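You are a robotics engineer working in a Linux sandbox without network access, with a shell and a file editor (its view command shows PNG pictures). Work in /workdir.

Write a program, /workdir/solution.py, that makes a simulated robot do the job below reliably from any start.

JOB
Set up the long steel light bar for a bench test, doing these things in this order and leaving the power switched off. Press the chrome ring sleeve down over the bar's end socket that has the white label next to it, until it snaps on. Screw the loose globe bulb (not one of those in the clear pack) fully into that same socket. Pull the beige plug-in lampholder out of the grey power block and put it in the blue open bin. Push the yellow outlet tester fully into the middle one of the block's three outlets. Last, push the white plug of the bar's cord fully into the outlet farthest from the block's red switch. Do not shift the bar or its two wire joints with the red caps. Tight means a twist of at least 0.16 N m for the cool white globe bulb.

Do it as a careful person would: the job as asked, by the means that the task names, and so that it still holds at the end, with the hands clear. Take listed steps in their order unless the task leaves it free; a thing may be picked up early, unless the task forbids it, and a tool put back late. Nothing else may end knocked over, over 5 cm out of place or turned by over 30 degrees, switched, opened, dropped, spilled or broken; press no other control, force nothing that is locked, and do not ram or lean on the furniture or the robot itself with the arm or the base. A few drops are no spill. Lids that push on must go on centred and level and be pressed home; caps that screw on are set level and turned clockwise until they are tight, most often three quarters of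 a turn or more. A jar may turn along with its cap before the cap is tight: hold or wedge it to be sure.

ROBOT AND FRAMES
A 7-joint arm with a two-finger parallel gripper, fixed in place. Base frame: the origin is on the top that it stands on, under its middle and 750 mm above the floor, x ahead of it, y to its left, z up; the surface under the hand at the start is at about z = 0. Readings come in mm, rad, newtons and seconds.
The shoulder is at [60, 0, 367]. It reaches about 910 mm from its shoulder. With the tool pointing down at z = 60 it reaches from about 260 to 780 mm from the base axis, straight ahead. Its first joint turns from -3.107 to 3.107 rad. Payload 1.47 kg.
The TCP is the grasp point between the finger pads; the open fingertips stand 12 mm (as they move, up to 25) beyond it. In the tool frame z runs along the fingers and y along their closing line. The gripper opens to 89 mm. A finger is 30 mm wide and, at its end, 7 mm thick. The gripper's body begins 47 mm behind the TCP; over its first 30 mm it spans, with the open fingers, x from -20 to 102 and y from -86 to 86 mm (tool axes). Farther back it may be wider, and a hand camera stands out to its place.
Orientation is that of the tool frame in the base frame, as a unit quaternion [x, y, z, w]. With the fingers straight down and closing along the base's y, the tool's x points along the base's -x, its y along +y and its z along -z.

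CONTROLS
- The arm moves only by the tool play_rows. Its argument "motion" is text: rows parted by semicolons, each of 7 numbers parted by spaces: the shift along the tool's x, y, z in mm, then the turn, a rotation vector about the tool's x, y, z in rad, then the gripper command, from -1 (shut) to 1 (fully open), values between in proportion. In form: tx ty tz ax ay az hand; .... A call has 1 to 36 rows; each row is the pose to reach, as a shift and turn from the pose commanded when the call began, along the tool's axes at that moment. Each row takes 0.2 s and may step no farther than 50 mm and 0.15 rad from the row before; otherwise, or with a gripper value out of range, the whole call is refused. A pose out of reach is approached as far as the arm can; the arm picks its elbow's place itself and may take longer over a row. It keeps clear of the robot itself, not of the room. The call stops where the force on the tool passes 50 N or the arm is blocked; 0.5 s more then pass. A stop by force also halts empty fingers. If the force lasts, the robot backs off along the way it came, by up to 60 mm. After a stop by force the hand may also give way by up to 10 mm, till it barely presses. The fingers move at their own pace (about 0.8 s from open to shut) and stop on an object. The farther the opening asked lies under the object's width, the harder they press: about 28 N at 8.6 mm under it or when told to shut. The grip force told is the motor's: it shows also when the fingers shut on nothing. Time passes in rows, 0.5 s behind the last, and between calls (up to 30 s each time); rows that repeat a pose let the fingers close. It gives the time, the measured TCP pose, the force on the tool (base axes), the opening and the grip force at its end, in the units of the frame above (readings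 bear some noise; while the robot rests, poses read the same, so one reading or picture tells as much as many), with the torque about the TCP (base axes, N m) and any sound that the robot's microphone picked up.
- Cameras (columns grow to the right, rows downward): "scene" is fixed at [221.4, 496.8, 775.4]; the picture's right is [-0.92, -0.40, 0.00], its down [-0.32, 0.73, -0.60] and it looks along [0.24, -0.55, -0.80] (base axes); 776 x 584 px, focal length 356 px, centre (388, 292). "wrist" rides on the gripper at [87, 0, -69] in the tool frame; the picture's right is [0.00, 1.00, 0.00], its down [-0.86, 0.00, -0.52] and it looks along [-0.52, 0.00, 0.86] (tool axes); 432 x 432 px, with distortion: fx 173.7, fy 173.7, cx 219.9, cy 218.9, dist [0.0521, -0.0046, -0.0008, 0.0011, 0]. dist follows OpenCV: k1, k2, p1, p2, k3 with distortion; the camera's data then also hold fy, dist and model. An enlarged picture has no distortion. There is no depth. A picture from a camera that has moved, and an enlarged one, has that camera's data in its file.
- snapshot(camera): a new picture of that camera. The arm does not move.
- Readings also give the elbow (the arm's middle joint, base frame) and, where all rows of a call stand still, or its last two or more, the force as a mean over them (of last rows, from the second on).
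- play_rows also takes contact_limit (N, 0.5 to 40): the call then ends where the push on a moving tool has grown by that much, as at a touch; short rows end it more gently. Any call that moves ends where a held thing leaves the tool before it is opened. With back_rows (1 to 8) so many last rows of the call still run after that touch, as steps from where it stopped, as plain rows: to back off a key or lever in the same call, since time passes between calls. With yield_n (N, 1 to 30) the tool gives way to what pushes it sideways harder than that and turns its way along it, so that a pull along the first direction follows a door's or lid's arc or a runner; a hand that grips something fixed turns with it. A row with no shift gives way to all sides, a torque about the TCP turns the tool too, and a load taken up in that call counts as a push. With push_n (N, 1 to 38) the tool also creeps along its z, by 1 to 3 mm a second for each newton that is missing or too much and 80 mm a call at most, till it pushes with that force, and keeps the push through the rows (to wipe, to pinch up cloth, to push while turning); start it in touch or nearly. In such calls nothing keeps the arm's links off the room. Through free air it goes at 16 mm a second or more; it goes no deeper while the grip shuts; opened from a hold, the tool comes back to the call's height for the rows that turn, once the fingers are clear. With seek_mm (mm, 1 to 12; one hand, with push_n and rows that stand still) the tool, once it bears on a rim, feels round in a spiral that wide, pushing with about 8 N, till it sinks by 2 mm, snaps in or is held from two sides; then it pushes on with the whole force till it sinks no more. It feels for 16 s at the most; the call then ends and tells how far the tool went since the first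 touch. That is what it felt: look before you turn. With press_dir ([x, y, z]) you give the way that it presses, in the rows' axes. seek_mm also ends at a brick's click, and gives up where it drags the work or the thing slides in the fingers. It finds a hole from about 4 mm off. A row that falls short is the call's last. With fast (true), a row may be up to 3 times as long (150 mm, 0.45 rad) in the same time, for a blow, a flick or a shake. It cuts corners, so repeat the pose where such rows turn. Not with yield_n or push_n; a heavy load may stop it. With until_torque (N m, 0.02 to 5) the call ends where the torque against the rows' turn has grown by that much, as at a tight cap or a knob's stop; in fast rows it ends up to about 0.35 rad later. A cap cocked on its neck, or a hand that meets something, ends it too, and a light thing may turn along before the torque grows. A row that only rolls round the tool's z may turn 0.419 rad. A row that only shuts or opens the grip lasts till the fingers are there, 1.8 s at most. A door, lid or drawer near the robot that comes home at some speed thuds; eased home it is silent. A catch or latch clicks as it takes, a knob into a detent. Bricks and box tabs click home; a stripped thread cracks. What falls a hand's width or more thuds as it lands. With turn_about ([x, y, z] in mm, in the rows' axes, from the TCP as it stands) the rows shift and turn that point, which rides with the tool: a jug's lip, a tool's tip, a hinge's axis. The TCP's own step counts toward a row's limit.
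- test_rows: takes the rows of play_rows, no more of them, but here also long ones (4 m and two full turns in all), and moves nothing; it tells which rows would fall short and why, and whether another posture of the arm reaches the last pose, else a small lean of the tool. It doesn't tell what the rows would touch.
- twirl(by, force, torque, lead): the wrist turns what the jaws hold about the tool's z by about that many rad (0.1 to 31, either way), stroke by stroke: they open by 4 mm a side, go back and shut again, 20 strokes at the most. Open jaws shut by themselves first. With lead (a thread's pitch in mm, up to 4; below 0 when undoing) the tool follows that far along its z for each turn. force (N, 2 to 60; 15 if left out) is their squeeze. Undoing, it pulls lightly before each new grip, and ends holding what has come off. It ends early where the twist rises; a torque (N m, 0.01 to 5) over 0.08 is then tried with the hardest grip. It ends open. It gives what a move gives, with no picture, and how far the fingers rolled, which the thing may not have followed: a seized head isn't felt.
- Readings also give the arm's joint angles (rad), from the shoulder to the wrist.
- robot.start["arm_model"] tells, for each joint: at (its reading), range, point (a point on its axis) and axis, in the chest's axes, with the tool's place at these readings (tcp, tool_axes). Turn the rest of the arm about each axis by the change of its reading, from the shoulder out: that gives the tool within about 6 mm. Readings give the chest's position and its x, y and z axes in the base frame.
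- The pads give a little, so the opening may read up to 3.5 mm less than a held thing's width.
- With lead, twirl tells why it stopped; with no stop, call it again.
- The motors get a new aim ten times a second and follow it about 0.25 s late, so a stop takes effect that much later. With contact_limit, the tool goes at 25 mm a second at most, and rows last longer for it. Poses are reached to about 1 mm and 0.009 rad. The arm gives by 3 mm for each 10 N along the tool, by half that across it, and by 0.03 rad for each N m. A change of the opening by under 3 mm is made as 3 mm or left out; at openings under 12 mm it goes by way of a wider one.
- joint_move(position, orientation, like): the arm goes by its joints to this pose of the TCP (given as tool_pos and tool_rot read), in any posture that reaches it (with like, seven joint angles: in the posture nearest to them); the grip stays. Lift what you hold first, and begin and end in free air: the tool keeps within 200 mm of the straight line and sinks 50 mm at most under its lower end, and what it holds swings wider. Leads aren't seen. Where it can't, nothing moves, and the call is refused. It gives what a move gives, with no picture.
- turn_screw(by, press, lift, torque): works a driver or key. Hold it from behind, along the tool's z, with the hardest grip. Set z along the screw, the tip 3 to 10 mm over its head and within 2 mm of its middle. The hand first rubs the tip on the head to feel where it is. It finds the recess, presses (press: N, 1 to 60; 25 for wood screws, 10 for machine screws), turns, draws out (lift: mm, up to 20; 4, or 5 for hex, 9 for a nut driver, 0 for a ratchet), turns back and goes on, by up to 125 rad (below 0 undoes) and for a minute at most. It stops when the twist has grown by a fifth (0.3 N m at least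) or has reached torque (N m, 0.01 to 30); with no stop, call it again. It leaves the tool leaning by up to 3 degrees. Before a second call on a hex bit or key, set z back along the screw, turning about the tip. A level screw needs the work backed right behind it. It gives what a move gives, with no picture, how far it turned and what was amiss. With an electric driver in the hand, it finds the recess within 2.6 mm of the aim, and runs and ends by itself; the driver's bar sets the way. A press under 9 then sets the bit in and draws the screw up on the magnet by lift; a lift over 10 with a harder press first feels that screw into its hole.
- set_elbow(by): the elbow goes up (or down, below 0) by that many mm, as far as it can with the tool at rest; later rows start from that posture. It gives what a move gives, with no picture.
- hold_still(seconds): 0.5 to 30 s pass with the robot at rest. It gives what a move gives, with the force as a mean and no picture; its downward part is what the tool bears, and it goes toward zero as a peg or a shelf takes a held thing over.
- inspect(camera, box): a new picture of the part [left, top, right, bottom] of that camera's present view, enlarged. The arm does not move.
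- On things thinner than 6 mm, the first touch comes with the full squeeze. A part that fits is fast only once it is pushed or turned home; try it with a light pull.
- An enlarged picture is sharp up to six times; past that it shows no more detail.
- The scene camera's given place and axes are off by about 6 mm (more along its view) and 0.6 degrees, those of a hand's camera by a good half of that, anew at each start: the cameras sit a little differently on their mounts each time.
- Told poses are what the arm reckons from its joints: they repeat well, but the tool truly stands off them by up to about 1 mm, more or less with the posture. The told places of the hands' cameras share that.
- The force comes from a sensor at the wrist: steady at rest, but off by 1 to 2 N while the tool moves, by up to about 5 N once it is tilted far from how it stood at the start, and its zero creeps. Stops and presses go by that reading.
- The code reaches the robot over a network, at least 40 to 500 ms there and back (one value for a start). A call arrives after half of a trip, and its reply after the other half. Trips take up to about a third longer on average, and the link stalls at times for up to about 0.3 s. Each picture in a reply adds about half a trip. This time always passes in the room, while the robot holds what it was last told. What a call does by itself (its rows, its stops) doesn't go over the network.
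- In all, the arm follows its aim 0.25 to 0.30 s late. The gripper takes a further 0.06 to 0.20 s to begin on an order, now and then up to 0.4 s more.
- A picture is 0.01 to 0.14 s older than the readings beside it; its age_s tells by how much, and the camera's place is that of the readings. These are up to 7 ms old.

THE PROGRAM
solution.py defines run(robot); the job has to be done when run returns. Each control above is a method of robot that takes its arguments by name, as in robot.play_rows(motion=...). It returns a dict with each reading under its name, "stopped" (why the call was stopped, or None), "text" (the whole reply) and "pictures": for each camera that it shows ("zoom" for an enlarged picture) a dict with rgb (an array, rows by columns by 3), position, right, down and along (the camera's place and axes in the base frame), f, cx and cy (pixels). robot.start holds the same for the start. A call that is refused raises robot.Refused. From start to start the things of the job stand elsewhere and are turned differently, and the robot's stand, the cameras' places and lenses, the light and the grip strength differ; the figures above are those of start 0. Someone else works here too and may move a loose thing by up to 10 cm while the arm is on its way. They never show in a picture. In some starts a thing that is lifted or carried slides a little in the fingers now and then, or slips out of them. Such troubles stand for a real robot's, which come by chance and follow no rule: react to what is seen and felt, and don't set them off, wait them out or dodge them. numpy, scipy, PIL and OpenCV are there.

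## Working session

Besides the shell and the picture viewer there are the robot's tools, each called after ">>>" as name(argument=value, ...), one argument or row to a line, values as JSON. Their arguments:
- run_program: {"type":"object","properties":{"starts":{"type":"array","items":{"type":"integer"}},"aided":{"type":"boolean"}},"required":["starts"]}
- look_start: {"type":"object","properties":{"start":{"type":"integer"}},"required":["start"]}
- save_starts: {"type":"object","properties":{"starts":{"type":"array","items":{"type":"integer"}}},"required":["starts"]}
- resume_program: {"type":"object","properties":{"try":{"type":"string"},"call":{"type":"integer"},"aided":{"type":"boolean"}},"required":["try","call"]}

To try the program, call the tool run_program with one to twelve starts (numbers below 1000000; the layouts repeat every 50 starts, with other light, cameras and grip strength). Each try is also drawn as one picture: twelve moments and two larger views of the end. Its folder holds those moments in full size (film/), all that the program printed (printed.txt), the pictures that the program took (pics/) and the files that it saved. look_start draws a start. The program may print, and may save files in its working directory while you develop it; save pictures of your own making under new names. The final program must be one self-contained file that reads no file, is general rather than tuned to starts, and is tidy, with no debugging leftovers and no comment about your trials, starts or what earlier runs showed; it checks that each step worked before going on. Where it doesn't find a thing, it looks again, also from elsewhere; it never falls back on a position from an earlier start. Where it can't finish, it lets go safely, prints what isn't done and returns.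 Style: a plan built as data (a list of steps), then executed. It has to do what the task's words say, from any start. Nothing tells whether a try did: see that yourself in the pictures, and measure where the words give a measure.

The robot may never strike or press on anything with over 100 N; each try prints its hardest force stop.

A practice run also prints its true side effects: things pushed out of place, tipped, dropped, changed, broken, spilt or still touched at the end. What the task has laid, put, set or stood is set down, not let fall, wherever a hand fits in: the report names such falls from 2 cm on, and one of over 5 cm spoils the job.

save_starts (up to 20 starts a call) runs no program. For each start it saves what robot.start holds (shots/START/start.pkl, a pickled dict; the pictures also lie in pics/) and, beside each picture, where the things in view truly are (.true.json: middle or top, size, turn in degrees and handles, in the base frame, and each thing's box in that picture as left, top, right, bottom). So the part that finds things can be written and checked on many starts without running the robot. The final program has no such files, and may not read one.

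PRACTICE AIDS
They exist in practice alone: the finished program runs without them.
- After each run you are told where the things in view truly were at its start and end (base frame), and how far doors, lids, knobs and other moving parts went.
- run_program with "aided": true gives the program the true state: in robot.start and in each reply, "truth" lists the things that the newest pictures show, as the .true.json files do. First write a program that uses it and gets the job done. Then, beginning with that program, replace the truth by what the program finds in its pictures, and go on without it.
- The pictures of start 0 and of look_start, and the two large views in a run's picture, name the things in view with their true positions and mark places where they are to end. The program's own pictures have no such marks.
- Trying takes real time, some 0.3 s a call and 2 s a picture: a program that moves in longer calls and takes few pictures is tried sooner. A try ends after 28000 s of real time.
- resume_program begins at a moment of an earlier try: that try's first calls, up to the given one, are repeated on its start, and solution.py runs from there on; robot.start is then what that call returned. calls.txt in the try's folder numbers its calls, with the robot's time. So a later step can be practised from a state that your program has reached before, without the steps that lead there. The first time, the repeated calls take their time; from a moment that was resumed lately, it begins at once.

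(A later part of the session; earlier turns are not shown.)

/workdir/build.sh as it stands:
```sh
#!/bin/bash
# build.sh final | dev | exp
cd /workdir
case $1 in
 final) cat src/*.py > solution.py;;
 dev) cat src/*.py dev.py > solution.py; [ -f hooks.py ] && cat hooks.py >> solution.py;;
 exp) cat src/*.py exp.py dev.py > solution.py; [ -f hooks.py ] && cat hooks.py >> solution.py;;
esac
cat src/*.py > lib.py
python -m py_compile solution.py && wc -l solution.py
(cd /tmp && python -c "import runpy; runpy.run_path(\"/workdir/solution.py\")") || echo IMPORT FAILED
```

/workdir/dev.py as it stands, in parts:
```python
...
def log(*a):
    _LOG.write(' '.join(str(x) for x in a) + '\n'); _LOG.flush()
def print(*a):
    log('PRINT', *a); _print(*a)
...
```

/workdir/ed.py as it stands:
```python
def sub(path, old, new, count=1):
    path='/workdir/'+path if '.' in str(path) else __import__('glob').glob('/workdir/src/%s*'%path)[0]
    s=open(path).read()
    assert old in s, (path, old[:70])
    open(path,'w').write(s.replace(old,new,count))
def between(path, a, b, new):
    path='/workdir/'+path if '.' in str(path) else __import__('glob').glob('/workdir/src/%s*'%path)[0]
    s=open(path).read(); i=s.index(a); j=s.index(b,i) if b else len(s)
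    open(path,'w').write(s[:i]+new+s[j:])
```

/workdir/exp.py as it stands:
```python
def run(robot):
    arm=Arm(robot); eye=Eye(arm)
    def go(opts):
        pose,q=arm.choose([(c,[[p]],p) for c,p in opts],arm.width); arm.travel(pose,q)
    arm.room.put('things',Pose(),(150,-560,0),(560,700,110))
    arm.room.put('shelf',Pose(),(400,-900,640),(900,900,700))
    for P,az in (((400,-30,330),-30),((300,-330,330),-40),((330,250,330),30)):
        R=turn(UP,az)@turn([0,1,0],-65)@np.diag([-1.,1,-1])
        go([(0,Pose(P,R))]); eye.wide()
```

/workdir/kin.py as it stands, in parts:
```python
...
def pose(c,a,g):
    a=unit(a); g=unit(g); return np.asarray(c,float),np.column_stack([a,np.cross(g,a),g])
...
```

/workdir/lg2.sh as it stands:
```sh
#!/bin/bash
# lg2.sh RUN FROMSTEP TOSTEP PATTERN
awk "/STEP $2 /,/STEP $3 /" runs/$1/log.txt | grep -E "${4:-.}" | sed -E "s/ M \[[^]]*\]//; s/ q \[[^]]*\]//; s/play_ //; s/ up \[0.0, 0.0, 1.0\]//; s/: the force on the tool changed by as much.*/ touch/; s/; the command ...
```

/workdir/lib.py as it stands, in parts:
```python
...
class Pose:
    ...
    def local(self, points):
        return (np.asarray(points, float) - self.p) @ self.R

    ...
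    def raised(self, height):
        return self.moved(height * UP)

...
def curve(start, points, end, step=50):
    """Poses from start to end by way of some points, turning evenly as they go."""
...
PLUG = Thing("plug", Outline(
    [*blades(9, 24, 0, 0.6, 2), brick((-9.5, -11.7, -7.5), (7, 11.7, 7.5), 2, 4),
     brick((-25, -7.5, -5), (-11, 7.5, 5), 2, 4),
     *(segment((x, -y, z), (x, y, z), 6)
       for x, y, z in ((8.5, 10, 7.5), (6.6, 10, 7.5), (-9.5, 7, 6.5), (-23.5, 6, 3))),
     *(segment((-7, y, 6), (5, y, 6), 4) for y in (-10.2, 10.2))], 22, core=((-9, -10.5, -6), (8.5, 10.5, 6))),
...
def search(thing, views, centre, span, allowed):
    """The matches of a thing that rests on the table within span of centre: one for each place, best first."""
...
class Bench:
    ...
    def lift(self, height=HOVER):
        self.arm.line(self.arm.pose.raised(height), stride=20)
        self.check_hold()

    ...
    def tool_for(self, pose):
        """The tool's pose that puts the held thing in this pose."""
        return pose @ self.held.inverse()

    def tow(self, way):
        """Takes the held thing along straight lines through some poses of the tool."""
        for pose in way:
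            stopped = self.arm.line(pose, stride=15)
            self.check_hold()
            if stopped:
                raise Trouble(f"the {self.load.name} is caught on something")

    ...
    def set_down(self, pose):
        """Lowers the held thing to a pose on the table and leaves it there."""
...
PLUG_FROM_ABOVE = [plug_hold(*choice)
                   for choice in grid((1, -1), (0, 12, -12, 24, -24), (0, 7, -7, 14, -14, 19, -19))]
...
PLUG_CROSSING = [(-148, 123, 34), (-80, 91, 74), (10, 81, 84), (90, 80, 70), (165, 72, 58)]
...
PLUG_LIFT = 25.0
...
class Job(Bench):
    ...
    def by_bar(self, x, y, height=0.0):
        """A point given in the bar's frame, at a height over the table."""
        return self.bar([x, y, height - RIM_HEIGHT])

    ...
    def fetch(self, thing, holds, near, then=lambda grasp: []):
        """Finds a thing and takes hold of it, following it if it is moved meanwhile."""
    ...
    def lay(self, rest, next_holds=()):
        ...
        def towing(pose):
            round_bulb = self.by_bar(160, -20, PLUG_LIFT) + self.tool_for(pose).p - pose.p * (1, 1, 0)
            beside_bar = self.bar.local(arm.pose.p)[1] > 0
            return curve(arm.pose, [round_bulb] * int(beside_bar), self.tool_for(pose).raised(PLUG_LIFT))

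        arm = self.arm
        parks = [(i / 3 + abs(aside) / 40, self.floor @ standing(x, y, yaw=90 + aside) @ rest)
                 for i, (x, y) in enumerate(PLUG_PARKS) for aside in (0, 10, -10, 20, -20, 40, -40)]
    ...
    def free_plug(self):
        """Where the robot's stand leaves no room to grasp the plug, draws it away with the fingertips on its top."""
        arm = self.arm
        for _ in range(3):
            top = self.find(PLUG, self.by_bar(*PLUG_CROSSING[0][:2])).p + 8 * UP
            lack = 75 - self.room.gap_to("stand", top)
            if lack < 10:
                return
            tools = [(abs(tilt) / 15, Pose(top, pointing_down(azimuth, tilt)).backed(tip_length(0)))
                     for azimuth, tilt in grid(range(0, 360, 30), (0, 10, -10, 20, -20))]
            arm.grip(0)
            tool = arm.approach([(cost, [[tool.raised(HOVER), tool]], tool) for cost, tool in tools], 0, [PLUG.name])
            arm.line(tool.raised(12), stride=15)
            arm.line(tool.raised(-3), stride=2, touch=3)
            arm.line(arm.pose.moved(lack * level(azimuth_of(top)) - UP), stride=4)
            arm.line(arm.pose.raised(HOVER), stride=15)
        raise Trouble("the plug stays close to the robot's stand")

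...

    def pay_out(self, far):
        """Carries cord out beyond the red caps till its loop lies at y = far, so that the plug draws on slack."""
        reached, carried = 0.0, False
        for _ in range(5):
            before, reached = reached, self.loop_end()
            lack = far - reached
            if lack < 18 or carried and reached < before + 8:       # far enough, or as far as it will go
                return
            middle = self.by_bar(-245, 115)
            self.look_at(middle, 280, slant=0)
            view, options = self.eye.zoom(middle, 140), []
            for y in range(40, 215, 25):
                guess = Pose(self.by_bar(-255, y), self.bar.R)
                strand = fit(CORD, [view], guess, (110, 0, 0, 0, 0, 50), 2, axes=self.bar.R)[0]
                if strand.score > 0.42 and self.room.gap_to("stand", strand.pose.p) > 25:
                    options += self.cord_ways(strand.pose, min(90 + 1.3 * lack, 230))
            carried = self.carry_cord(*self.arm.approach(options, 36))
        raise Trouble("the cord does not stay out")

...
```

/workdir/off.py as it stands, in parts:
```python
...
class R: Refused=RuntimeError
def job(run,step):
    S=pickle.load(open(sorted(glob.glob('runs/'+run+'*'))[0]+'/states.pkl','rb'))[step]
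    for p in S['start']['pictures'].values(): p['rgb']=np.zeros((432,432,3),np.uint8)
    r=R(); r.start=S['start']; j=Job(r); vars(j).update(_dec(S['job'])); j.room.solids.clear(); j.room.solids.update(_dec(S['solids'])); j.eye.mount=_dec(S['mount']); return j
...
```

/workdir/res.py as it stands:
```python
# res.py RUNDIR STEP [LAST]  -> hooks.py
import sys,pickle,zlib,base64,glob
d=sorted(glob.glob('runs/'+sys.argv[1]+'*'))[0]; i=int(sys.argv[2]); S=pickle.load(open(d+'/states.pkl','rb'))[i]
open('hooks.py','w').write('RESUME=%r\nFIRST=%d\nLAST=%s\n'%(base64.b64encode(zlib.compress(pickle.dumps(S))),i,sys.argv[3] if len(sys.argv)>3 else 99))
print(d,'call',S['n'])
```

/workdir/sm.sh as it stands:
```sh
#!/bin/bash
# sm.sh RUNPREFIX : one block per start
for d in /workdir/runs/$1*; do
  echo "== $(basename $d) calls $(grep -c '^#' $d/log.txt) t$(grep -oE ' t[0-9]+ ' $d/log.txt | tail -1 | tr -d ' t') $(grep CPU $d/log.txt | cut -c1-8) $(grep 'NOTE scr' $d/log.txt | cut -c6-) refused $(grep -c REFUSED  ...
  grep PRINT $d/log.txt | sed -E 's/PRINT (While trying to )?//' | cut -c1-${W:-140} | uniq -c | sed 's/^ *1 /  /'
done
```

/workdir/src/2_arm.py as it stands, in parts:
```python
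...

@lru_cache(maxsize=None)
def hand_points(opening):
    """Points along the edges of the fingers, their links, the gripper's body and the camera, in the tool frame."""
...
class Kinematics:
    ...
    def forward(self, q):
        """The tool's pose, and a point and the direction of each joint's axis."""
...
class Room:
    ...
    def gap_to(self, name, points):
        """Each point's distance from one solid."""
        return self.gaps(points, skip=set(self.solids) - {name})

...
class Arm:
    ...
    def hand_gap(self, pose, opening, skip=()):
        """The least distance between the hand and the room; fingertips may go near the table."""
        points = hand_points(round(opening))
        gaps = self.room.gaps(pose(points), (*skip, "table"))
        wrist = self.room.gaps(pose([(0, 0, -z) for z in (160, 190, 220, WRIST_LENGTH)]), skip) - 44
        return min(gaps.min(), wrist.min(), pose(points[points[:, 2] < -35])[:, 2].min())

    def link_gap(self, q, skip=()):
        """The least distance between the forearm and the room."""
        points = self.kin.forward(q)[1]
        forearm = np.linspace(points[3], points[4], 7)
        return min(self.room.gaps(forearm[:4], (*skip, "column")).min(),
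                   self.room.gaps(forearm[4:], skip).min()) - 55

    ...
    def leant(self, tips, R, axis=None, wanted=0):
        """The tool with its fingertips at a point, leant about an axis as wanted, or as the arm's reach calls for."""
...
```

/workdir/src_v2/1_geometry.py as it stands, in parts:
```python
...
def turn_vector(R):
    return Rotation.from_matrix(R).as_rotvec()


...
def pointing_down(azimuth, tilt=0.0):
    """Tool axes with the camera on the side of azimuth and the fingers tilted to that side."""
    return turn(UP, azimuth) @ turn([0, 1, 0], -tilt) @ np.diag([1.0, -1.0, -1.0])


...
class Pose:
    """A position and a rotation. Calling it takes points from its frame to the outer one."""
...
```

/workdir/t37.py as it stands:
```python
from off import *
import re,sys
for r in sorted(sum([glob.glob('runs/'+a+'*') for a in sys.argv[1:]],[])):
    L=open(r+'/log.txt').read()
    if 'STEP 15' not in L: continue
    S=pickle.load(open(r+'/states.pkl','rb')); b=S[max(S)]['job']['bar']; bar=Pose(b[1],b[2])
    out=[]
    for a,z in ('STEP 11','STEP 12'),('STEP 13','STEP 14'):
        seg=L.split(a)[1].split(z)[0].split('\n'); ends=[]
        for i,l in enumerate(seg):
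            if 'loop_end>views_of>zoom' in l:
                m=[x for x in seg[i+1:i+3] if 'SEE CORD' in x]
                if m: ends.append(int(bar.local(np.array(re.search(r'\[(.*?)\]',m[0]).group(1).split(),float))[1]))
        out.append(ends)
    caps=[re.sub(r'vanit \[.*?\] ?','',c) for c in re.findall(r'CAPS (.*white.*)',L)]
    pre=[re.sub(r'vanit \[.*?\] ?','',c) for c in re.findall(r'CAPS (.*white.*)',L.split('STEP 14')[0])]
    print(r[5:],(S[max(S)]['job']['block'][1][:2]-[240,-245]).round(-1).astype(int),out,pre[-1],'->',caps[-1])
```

```bash
cd /workdir; grep -E "^#43[0-9]|^#440" runs/086_start207/log.txt | sed -E 's/F \[.*\] w/w/' | cut -c1-300; for r in 082_start231 076_start81; do grep -E "cross_bar>(tow|lift)" runs/$r/log.txt | sed -E 's/F \[.*\] w/w/' | cut -c1-200; done; grep -h "would m" runs/0[78]*/log.txt | sed -E 's/F \[.*\] w/w/' | cut -c1-260 | head; python - <<'E'
from off import *
j=job('086_start207',11); print(j.arm.kin.low,j.arm.kin.high)
E
```

```text
#430 play_ cross_bar>fetch>pick>line t725 [ 72.5 288.3  27.8] w 30.4 q [1.5, 0.37, -0.01, 2.83, -0.13, -0.05, 1.66] 
#431 play_ cross_bar>fetch>pick>grip t727 [ 72.4 288.3  27.9] w 23.2 q [1.5, 0.37, -0.01, 2.83, -0.13, -0.05, 1.66] 
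#432 play_ cross_bar>lift>line t728 [ 72.8 288.   52.6] w 23.2 q [1.46, 0.24, 0.03, 2.86, -0.12, 0.04, 1.65] 
#433 play_ cross_bar>tow>line t729 [ 98.2 274.5  56.9] w 23.2 q [1.17, 0.22, 0.19, 2.86, -0.2, 0.13, 1.21] ["out of reach, approached as far as the arm can: row 5 (row 5: the arm would meet the robot's body; short by 5.0 mm and 0.07 rad)"]
#434 play_ cross_bar>tow>line t730 [ 98.  274.   56.7] w 23.2 q [1.17, 0.22, 0.19, 2.86, -0.2, 0.13, 1.21] ["out of reach, approached as far as the arm can: row 1 (row 1: the arm would meet the robot's body; short by 9.0 mm and 0.087 rad)"]
#435 play_ cross_bar>tow>line t731 [ 98.  274.   56.6] w 23.2 q [1.17, 0.22, 0.19, 2.86, -0.21, 0.13, 1.21] ["out of reach, approached as far as the arm can: row 1 (row 1: the arm would meet the robot's body; short by 6.0 mm and 0.087 rad)"]
#436 joint recover>lay>carry>approach>travel t735 [ 97.5 274.4 106.7] w 23.2 q [1.28, -0.04, 0.15, 2.89, 0.08, 0.35, 1.01] 
#437 joint recover>lay>carry>approach>travel t737 [237.5 271.8 119.3] w 23.2 q [1.04, 0.02, -0.06, 2.74, 0.04, 0.41, 0.13] 
#438 joint recover>lay>carry>approach>travel t738 [375.4 193.1 133.3] w 23.2 q [0.55, 0.09, -0.0, 2.6, 0.01, 0.48, -0.74] 
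#439 joint recover>lay>carry>approach>travel t740 [471.   42.5 148.1] w 23.2 q [0.13, 0.15, -0.02, 2.46, -0.0, 0.54, -1.63] 
#440 joint recover>lay>carry>approach>travel t742 [471.   42.6  97.7] w 23.2 q [0.12, 0.3, -0.01, 2.46, 0.01, 0.39, -1.64] 
#339 play_ cross_bar>lift>line t540 [ 71.5 272.7  58.6] w 23.9 q [1.49, 0.24, 0.03, 2.72, -0.03, 0.43, 1.58] 
#340 play_ cross_bar>tow>line t543 [120.4 260.4  58.7] w 23.9 q [1.19, 0.19, 0.12, 2.86, -0.14, 0.2, 0.73] 
#341 play_ cross_bar>tow>line t545 [191.4 236.6  58.9] w 23.9 q [0.78, 0.2, 0.22, 2.84, -0.23, 0.21, -0.18] 
#342 play_ cross_bar>tow>line t547 [281.1 234.6  57.9] w 23.9 q [0.57, 0.28, 0.16, 2.74, -0.34, 0.13, -0.51] 
#343 play_ cross_bar>tow>line t549 [360.5 242.9  57.6] w 23.9 q [0.48, 0.38, 0.16, 2.53, -0.24, 0.23, -0.48] 
#344 play_ cross_bar>tow>line t550 [435.9 244.2  57. ] w 23.9 q [0.42, 0.5, 0.13, 2.31, -0.16, 0.35, -0.44] 
#312 play_ cross_bar>lift>line t509 [ 70.1 274.5  58.8] w 23.9 q [1.36, 0.24, 0.15, 2.71, -0.11, 0.43, 1.65] 
#313 play_ cross_bar>tow>line t511 [117.  258.8  58.3] w 23.9 q [1.06, 0.19, 0.23, 2.86, -0.23, 0.2, 0.78] 
#314 play_ cross_bar>tow>line t513 [188.8 236.5  58.3] w 23.9 q [0.65, 0.21, 0.33, 2.83, -0.32, 0.23, -0.14] 
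#315 play_ cross_bar>tow>line t515 [278.6 237.1  56.2] w 23.9 q [0.49, 0.29, 0.23, 2.73, -0.47, 0.15, -0.43] 
#316 play_ cross_bar>tow>line t517 [358.1 247.2  56.2] w 23.9 q [0.4, 0.4, 0.22, 2.52, -0.36, 0.25, -0.41] 
#317 play_ cross_bar>tow>line t519 [432.9 249.9  56. ] w 23.9 q [0.35, 0.51, 0.2, 2.3, -0.27, 0.36, -0.37] 
#354 play_ plug_in>make_ready>take_up>pick>line t547 [210.  135.8  51. ] w 53.1 q [0.76, 0.16, -0.02, 2.94, -0.55, 0.3, 3.04] ["out of reach, approached as far as the arm can: row 6 (row 6: the arm would meet the robot's body; short by 10.0 mm and 0.0 rad)"]
#370 play_ plug_in>make_ready>take_up>pick>line t578 [209.9 136.3  51.2] w 53.1 q [0.75, 0.16, -0.01, 2.94, -0.54, 0.3, 3.04] ["out of reach, approached as far as the arm can: row 5 (row 5: the arm would meet the robot's body; short by 4.0 mm and 0.0 rad)"]
#433 play_ cross_bar>tow>line t729 [ 98.2 274.5  56.9] w 23.2 q [1.17, 0.22, 0.19, 2.86, -0.2, 0.13, 1.21] ["out of reach, approached as far as the arm can: row 5 (row 5: the arm would meet the robot's body; short by 5.0 mm and 0.07 rad)"]
#434 play_ cross_bar>tow>line t730 [ 98.  274.   56.7] w 23.2 q [1.17, 0.22, 0.19, 2.86, -0.2, 0.13, 1.21] ["out of reach, approached as far as the arm can: row 1 (row 1: the arm would meet the robot's body; short by 9.0 mm and 0.087 rad)"]
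#435 play_ cross_bar>tow>line t731 [ 98.  274.   56.6] w 23.2 q [1.17, 0.22, 0.19, 2.86, -0.21, 0.13, 1.21] ["out of reach, approached as far as the arm can: row 1 (row 1: the arm would meet the robot's body; short by 6.0 mm and 0.087 rad)"]
[-3.05 -2.02 -3.05  0.82 -3.05 -1.66 -3.05] [3.05 2.06 3.05 3.06 3.05 3.11 3.05]
```

```bash
cd /workdir; cat > t52.py <<'E'
from off import *
j=job('086_start207',11); a=j.arm
def show(q,w):
    t=a.kin.forward(np.array(q))[0]; P=hand_points(round(w)); g=j.room.gap_to('stand',t(P)); print(t.p,'yaw %.0f'%t.yaw,'gap %.1f'%g.min(),P[g.argmin()],'link %.0f'%a.link_gap(np.array(q)))
show([1.17, 0.22, 0.19, 2.86, -0.2, 0.13, 1.21],23)
show([1.46, 0.24, 0.03, 2.86, -0.12, 0.04, 1.65],23)
show([1.5, 0.37, -0.01, 2.83, -0.13, -0.05, 1.66],30)
show([1.19, 0.19, 0.12, 2.86, -0.14, 0.2, 0.73],23)
show([1.06, 0.19, 0.23, 2.86, -0.23, 0.2, 0.78],23)
show([0.76, 0.16, -0.02, 2.94, -0.55, 0.3, 3.04],53)
def passing(x, y, heading):
    tools = [a.leant(j.by_bar(x, y + aside, 33), pointing_down(j.bar.yaw + heading)) for aside in range(0, 21, 4)]
    print([(t.p.round(), round(a.hand_gap(t,31,['plug']),1)) for t in tools])
    return max(tools, key=lambda tool: min(a.hand_gap(tool, 31, [PLUG.name]), 7))
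b=passing(*PLUG_CROSSING[0]); c=passing(*PLUG_CROSSING[1])
s=a.kin.forward(np.array([1.46, 0.24, 0.03, 2.86, -0.12, 0.04, 1.65]))[0]
for u,v in ((s,b),(b,c)):
  for k in np.linspace(0,1,7):
    t=Pose(u.p+k*(v.p-u.p), u.R@Rotation.from_rotvec(k*turn_vector(u.R.T@v.R)).as_matrix()); print(t.p,'%.1f'%a.hand_gap(t,23,['plug']))
E
python t52.py; grep -n "def curve" -A 14 src/1_geometry.py
```

```text
[ 97.29 271.33  54.7 ] yaw 20 gap 6.0 [  7.    60.97 -48.9 ] link 57
[ 73.37 288.26  53.64] yaw -2 gap 9.3 [  7.    60.97 -48.9 ] link 58
[ 72.63 285.49  27.42] yaw -2 gap 4.0 [  7.   63.7 -51. ] link 68
[118.57 258.2   57.86] yaw 41 gap 9.8 [-16.    24.5   14.94] link 56
[116.2  259.91  59.13] yaw 42 gap 10.5 [ -7.    42.73 -33.48] link 56
[208.97 134.6   51.  ] yaw -100 gap 8.4 [ -7.    72.67 -57.9 ] link 37
[(array([120., 262.,  59.]), np.float64(10.9)), (array([120., 265.,  59.]), np.float64(9.3)), (array([119., 269.,  59.]), np.float64(9.5)), (array([119., 273.,  59.]), np.float64(11.1)), (array([118., 277.,  59.]), np.float64(13.8)), (array([118., 280.,  58.]), np.float64(12.1))]
[(array([192., 237.,  59.]), np.float64(12.6)), (array([191., 240.,  59.]), np.float64(13.0)), (array([190., 244.,  59.]), np.float64(13.0)), (array([190., 248.,  59.]), np.float64(13.1)), (array([189., 252.,  59.]), np.float64(13.1)), (array([188., 255.,  58.]), np.float64(13.4))]
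[ 73.37 288.26  53.64] 9.3
[ 81.18 283.95  54.61] 6.8
[ 88.99 279.63  55.57] 6.5
[ 96.79 275.31  56.54] 8.0
[104.6 271.   57.5] 9.2
[112.41 266.68  58.47] 10.5
[120.22 262.37  59.43] 12.4
[120.22 262.37  59.43] 12.4
[132.14 258.16  59.43] 10.9
[144.07 253.94  59.43] 16.7
[156.   249.73  59.43] 24.9
[167.92 245.52  59.43] 20.0
[179.85 241.31  59.43] 19.7
[191.78 237.1   59.43] 13.3
119:def curve(start, points, end, step=50):
120-    """Poses from start to end by way of some points, turning evenly as they go."""
121-    corners = np.array([start.p, *points, end.p])
122-    marks = np.r_[0, np.cumsum(norm(np.diff(corners, axis=0), axis=1) + 1e-6)]
123-    whole = turn_vector(start.R.T @ end.R)
124-    return [Pose([np.interp(share * marks[-1], marks, values) for values in corners.T],
125-                 start.R @ Rotation.from_rotvec(share * whole).as_matrix())
126-            for share in np.linspace(0, 1, int(max(marks[-1] / step, norm(whole) / 0.3)) + 2)[1:]]
```

```bash
cd /workdir; python - <<'E'
from ed import *
sub(6,'''            lack = 75 - self.room.gap_to("stand", top)
            if lack < 10:''','''            lack = 82 - self.room.gap_to("stand", top)
            if lack < 14:''')
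between(6,'''        @lru_cache(maxsize=None)
        def passing''','''    def pay_out''','''        def clearance(tool):
            beside_stand = self.room.gap_to("stand", tool(hand_points(31))).min()
            return min(arm.hand_gap(tool, 31, [PLUG.name]), 7) + min(beside_stand, 15)

        @lru_cache(maxsize=None)
        def passing(x, y, heading):
            return max((arm.leant(self.by_bar(x, y + aside, 33), pointing_down(self.bar.yaw + heading))
                        for aside in range(0, 21, 4)), key=clearance)

        def crossing(grasp):
            flip = 180 * (grasp.R[:, 0] @ self.places[PLUG.name].R[:, 0] < 0)
            ahead = [stop for stop in PLUG_CROSSING[:-1] if stop[0] > self.bar.local(grasp.p)[0] + 20]
            return [passing(x, y, heading + flip) for x, y, heading in [*ahead, PLUG_CROSSING[-1]]]

        arm, higher = self.arm, 12 if self.load else 0      # after being held up on the way
        if not self.load:
            self.fetch(PLUG, PLUG_FROM_ABOVE, self.by_bar(*PLUG_CROSSING[0][:2]), crossing)
        self.lift(higher or PLUG_LIFT)
        self.tow([stop.raised(higher) for stop in crossing(arm.pose)])
        self.leave_plug()

    def leave_plug(self):
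        carried = self.arm.pose @ self.held
        self.set_down(Pose(np.r_[carried.p[:2], PLUG.rests[0].p[2]], carried.R))

''')
sub(6,'''            beside_bar = self.bar.local(arm.pose.p)[1] > 0
            return curve(arm.pose, [round_bulb] * int(beside_bar), self.tool_for(pose).raised(PLUG_LIFT))

        arm = self.arm
''','''            return curve(arm.pose, [round_bulb] * int(along > 0), self.tool_for(pose).raised(PLUG_LIFT))

        arm, (across, along, _) = self.arm, self.bar.local(self.arm.pose.p)
        if along > 0 and across < 50:       # not yet over the bar, it has no slack
            return self.leave_plug()
''')
E
./build.sh dev; rm hooks.py; python res.py 082_start207 10 99; ./build.sh dev
```

```text
2100 solution.py
runs/082_start207 call 408
2100 solution.py
```

>>> resume_program(
  try="082_start207",
  call=408,
  aided=true,
)

```text
start 207: the program ran to its end; ended at 1039 s after 233 calls; force stops 0; side effects: none; picture: runs/087_start207/film.png
truly, at the start (base frame, mm): fourth lampholder middle [279.0, 153.0, 17.0], turned to 0.0 degrees (shut -2.0, open 2.0); plug-in lampholder middle [240.0, -345.0, 53.0], turned -90.0 degrees; parts bin top [463.0, -437.0, 4.0], turned 163.0 degrees; outlet tester middle [328.0, -141.0, 14.0], turned -107.0 degrees; middle bench outlet middle [240.0, -295.0, 31.0], turned -90.0 degrees; extension cord plug middle [71.0, 270.0, 8.0], turned -91.0 degrees; left bench outlet middle [240.0, -245.0, 31.0], turned -90.0 degrees; cool white globe bulb middle [440.0, 0.0, 50.0], turned -90.0 degrees; battery cap middle [324.0, -227.0, 10.0], turned 99.0 degrees; parts dish middle [590.0, -255.0, 21.0], turned -90.0 degrees; voltage pen button middle [338.0, -314.0,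 20.0], slid to -0.0 (shut 0.0, open 2.0); voltage pen middle [335.0, -300.0, 9.0], turned 99.0 degrees; test button middle [250.0, -384.0, 42.0], slid to -0.0 (shut 0.0, open 3.0); parts bin middle [463.0, -437.0, 38.0], turned 163.0 degrees; mounting crossbar middle [375.0, 159.0, 1.0], turned -111.0 degrees; power block switch middle [240.0, -442.0, 44.0], turned to -12.0 degrees (shut -12.0, open 12.0)
truly, at the end (base frame, mm): plug-in lampholder middle [463.0, -441.0, 33.0], turned -47.0 degrees; parts bin top [463.0, -437.0, 4.0], turned 163.0 degrees; outlet tester middle [237.0, -295.0, 60.0], turned -90.0 degrees; middle bench outlet middle [240.0, -295.0, 31.0], turned -90.0 degrees; extension cord plug middle [239.0, -245.0, 49.0], turned -91.0 degrees; left bench outlet middle [240.0, -245.0, 31.0], turned -90.0 degrees; cool white globe bulb middle [280.0, 153.0, 66.0], turned -80.0 degrees; chrome socket sleeve middle [280.0, 153.0, 33.0], turned -90.0 degrees; mounting crossbar middle [375.0, 159.0, 1.0], turned -111.0 degrees; battery cap middle [324.0, -227.0, 10.0], turned 99.0 degrees; packed mirror middle [623.0, 307.0, 280.0], turned -90.0 degrees; extension cord middle [166.0, 172.0, 14.0]; insulation offcut middle [580.0, -240.0, 16.0], turned 108.0 degrees; voltage pen middle [335.0, -300.0, 9.0], turned 99.0 degrees; insulation offcut middle [606.0, -238.0, 16.0], turned 108.0 degrees; third lampholder middle [265.0, 297.0, 17.0], turned to -0.0 degrees (shut -2.0, open 2.0)
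truly, parts that move: fourth lampholder turns from -2 (shut) to 2 (open) degrees: 0 at the start, -0.1 to 0 on the way, -0.1 at the end; voltage pen button slides from 0 (shut) to 2 (open) mm: -0 at the start, -0 to -0 on the way, -0 at the end; test button slides from 0 (shut) to 3 (open) mm: -0 at the start, -0 to -0 on the way, -0 at the end; power block switch turns from -12 (shut) to 12 (open) degrees: -12 at the start, -12 to -12 on the way, -12 at the end; third lampholder turns from -2 (shut) to 2 (open) degrees: -0 at the start, -0 to -0 on the way, -0 at the end; second lampholder turns from -2 (shut) to 2 (open) degrees: -0 at the start, -0 to -0 on the way, -0 at the end; first lampholder turns from -2 (shut) to 2 (open) degrees: -0 at the start, -0 to -0 on the way, -0 at the end; dimmer knob turns from -135 (shut) to 135 (open) degrees: 135 at the start, 135 to 135 on the way, 135 at the end
The job is done.
```

```bash
cd /workdir; W=150 ./lg2.sh 087_start207 10 12 | grep -E "free_plug>line|tow|PRINT|SEE" | head -30; ./sm.sh 087; python t37.py 087
```

```text
 SEE PLUG 0.29 [ 70.9 269.9 8. ] yaw -1 TRUE [([71, 270, 8], -91, 92)]
 SEE PLUG 0.46 [ 71.1 269.9 8. ] yaw -2 TRUE [([71, 270, 8], -91, 92)]
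#415 free_plug>line t704 [ 70.8 269.7 52.1] F [ 0. -0.1 0.3] w 0.0 
#416 free_plug>line t706 [ 70.8 270.1 39.7] F [-0.5 0.5 0.9] w 0.0 ["stopped in row 8 touch
#417 free_plug>line t708 [ 78.9 298.8 39.6] F [-0.7 -1.4 4.5] w 0.0 
#418 free_plug>line t710 [ 79. 298.3 109.6] F [0.2 0.6 0.2] w 0.0 
 SEE PLUG 0.50 [ 74.7 294.2 8. ] yaw -3 TRUE [([74, 295, 8], -93, 91)]
 SEE PLUG 0.49 [ 74.4 294.9 8. ] yaw -4 TRUE [([74, 295, 8], -93, 91)]
 SEE PLUG 0.50 [ 74.5 294.8 8. ] yaw -4 TRUE [([74, 295, 8], -93, 91)]
 SEE PLUG 0.49 [ 73.9 294.1 8. ] yaw -3 TRUE [([74, 295, 8], -93, 91)]
 SEE PLUG 0.45 [ 73.6 294.1 8. ] yaw -2 TRUE [([74, 295, 8], -93, 91)]
#439 cross_bar>tow>line t738 [118.6 277.2 59.3] F [-0.4 0. -0.1] w 23.2 
#440 cross_bar>tow>line t740 [191.5 236.3 59.2] F [-0.2 0.3 0.1] w 23.2 
#441 cross_bar>tow>line t742 [280.9 233.9 57.6] F [ 0. 0.4 -0.1] w 23.2 
#442 cross_bar>tow>line t744 [360.8 240.8 57.9] F [-0.1 0. -0.3] w 23.2 
#443 cross_bar>tow>line t746 [436.1 240. 57.4] F [-0.6 0.4 -0.2] w 23.2 
== 087_start207 calls 233 t1039 CPU 15.7  refused 0 | black [3, -1] white [3, 11]
  The job is done.
087_start207 [  0 -50] [[], []] black [3, 3] white [3, 3] -> black [3, -1] white [3, 11]
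```

```bash
cd /workdir; rm -f hooks.py; cat > t53.py <<'E'
import re,glob,sys,numpy as np,collections
C={'T':collections.Counter(),'P':collections.Counter()}
for d in sorted(glob.glob('runs/0[789]*_start*')+glob.glob('runs/1*_start*')):
    if d[5:8]<sys.argv[1]: continue
    try: L=open(d+'/log.txt').read().split('\n')
    except: continue
    step='';n=0;info=[]
    for l in L:
        if l.startswith('STEP'): step=l
        if 'start_in_outlet>touch_down' in l: n+=1
        if 'went since' in l: info.append(re.search(r'touch: (\[.*?\])',l)[1])
        if 'HELD' in l and not n: err=re.search(r'\[(.*?)\]',l); err=err and err[0]
        if ('start_in_outlet>let_go>grip' in l or 'did not find the slots' in l or (l.startswith('PRINT') and n)):
            k='T' if 'tester' in step else 'P'; C[k][n if 'let_go' in l else 'fail']+=1
            if n>2 or 'let_go' not in l: print(d[5:],k,n,err,info,l[:90] if 'PRINT' in l else '')
            n=0;info=[]
print(C)
E
python t53.py 073 | cut -c1-260
```

```text
074_start21 T 3 [ 0.1 -0.5 -1.1] ['[0.6, -1.2, 0.0]', '[0.0, -0.4, 0.0]', '[2.8, -1.0, -5.5]'] 
074_start31 T 3 [0.4 0.4 0.3] ['[-0.4, 0.0, 0.0]', '[0.4, -1.1, 0.0]', '[0.0, -0.4, 0.2]'] PRINT While trying to push the tester into the middle outlet: the tester did not find the 
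074_start31 T 3 [ 0.  -0.2 -0.3] ['[0.4, -0.4, -0.1]', '[-3.9, -1.1, 0.0]', '[-0.5, -0.2, 0.1]'] PRINT While trying to push the tester into the middle outlet: the tester did not find the 
074_start31 T 3 [ 0.  -0.2 -0.3] ['[-0.1, -0.3, 0.1]', '[0.3, 0.0, 0.0]', '[2.4, -1.1, -10.6]'] 
075_start18 T 3 [0.  0.3 0.3] ['[-0.3, -1.5, 0.1]', '[-3.2, -0.5, -0.2]', '[2.0, 0.9, -10.8]'] 
075_start4 T 3 [-0.6  0.2 -2. ] ['[-0.9, -0.2, -0.2]', '[0.5, -0.8, -0.2]', '[2.6, 0.0, -7.9]'] 
075_start80 T 5 [-0.8  0.8 -0.7] ['[-0.3, -1.7, 0.1]', '[-0.1, -0.4, 0.2]', '[0.0, -0.2, 0.0]', '[-0.6, 0.2, 0.0]', '[-2.5, 3.2, -8.9]'] 
076_start52 T 3 [ 1.4  0.2 -1.3] ['[0.5, -0.5, 0.0]', '[0.5, -0.8, -0.1]', '[0.4, -1.4, -10.6]'] 
085_start222 T 5 [-0.1  0.2 -0.3] ['[0.2, -0.1, 0.0]', '[-0.5, -0.3, 0.2]', '[-0.6, 0.0, 0.2]', '[-0.1, -0.8, 0.0]', '[-1.9, 2.3, -10.6]'] 
{'T': Counter({1: 33, 2: 9, 3: 5, 'fail': 2, 5: 2}), 'P': Counter({1: 42, 2: 2})}
```

```bash
cd /workdir; rm -f hooks.py; ./build.sh dev; rm -rf src_v3; cp -r src src_v3
```

```text
2097 solution.py
```

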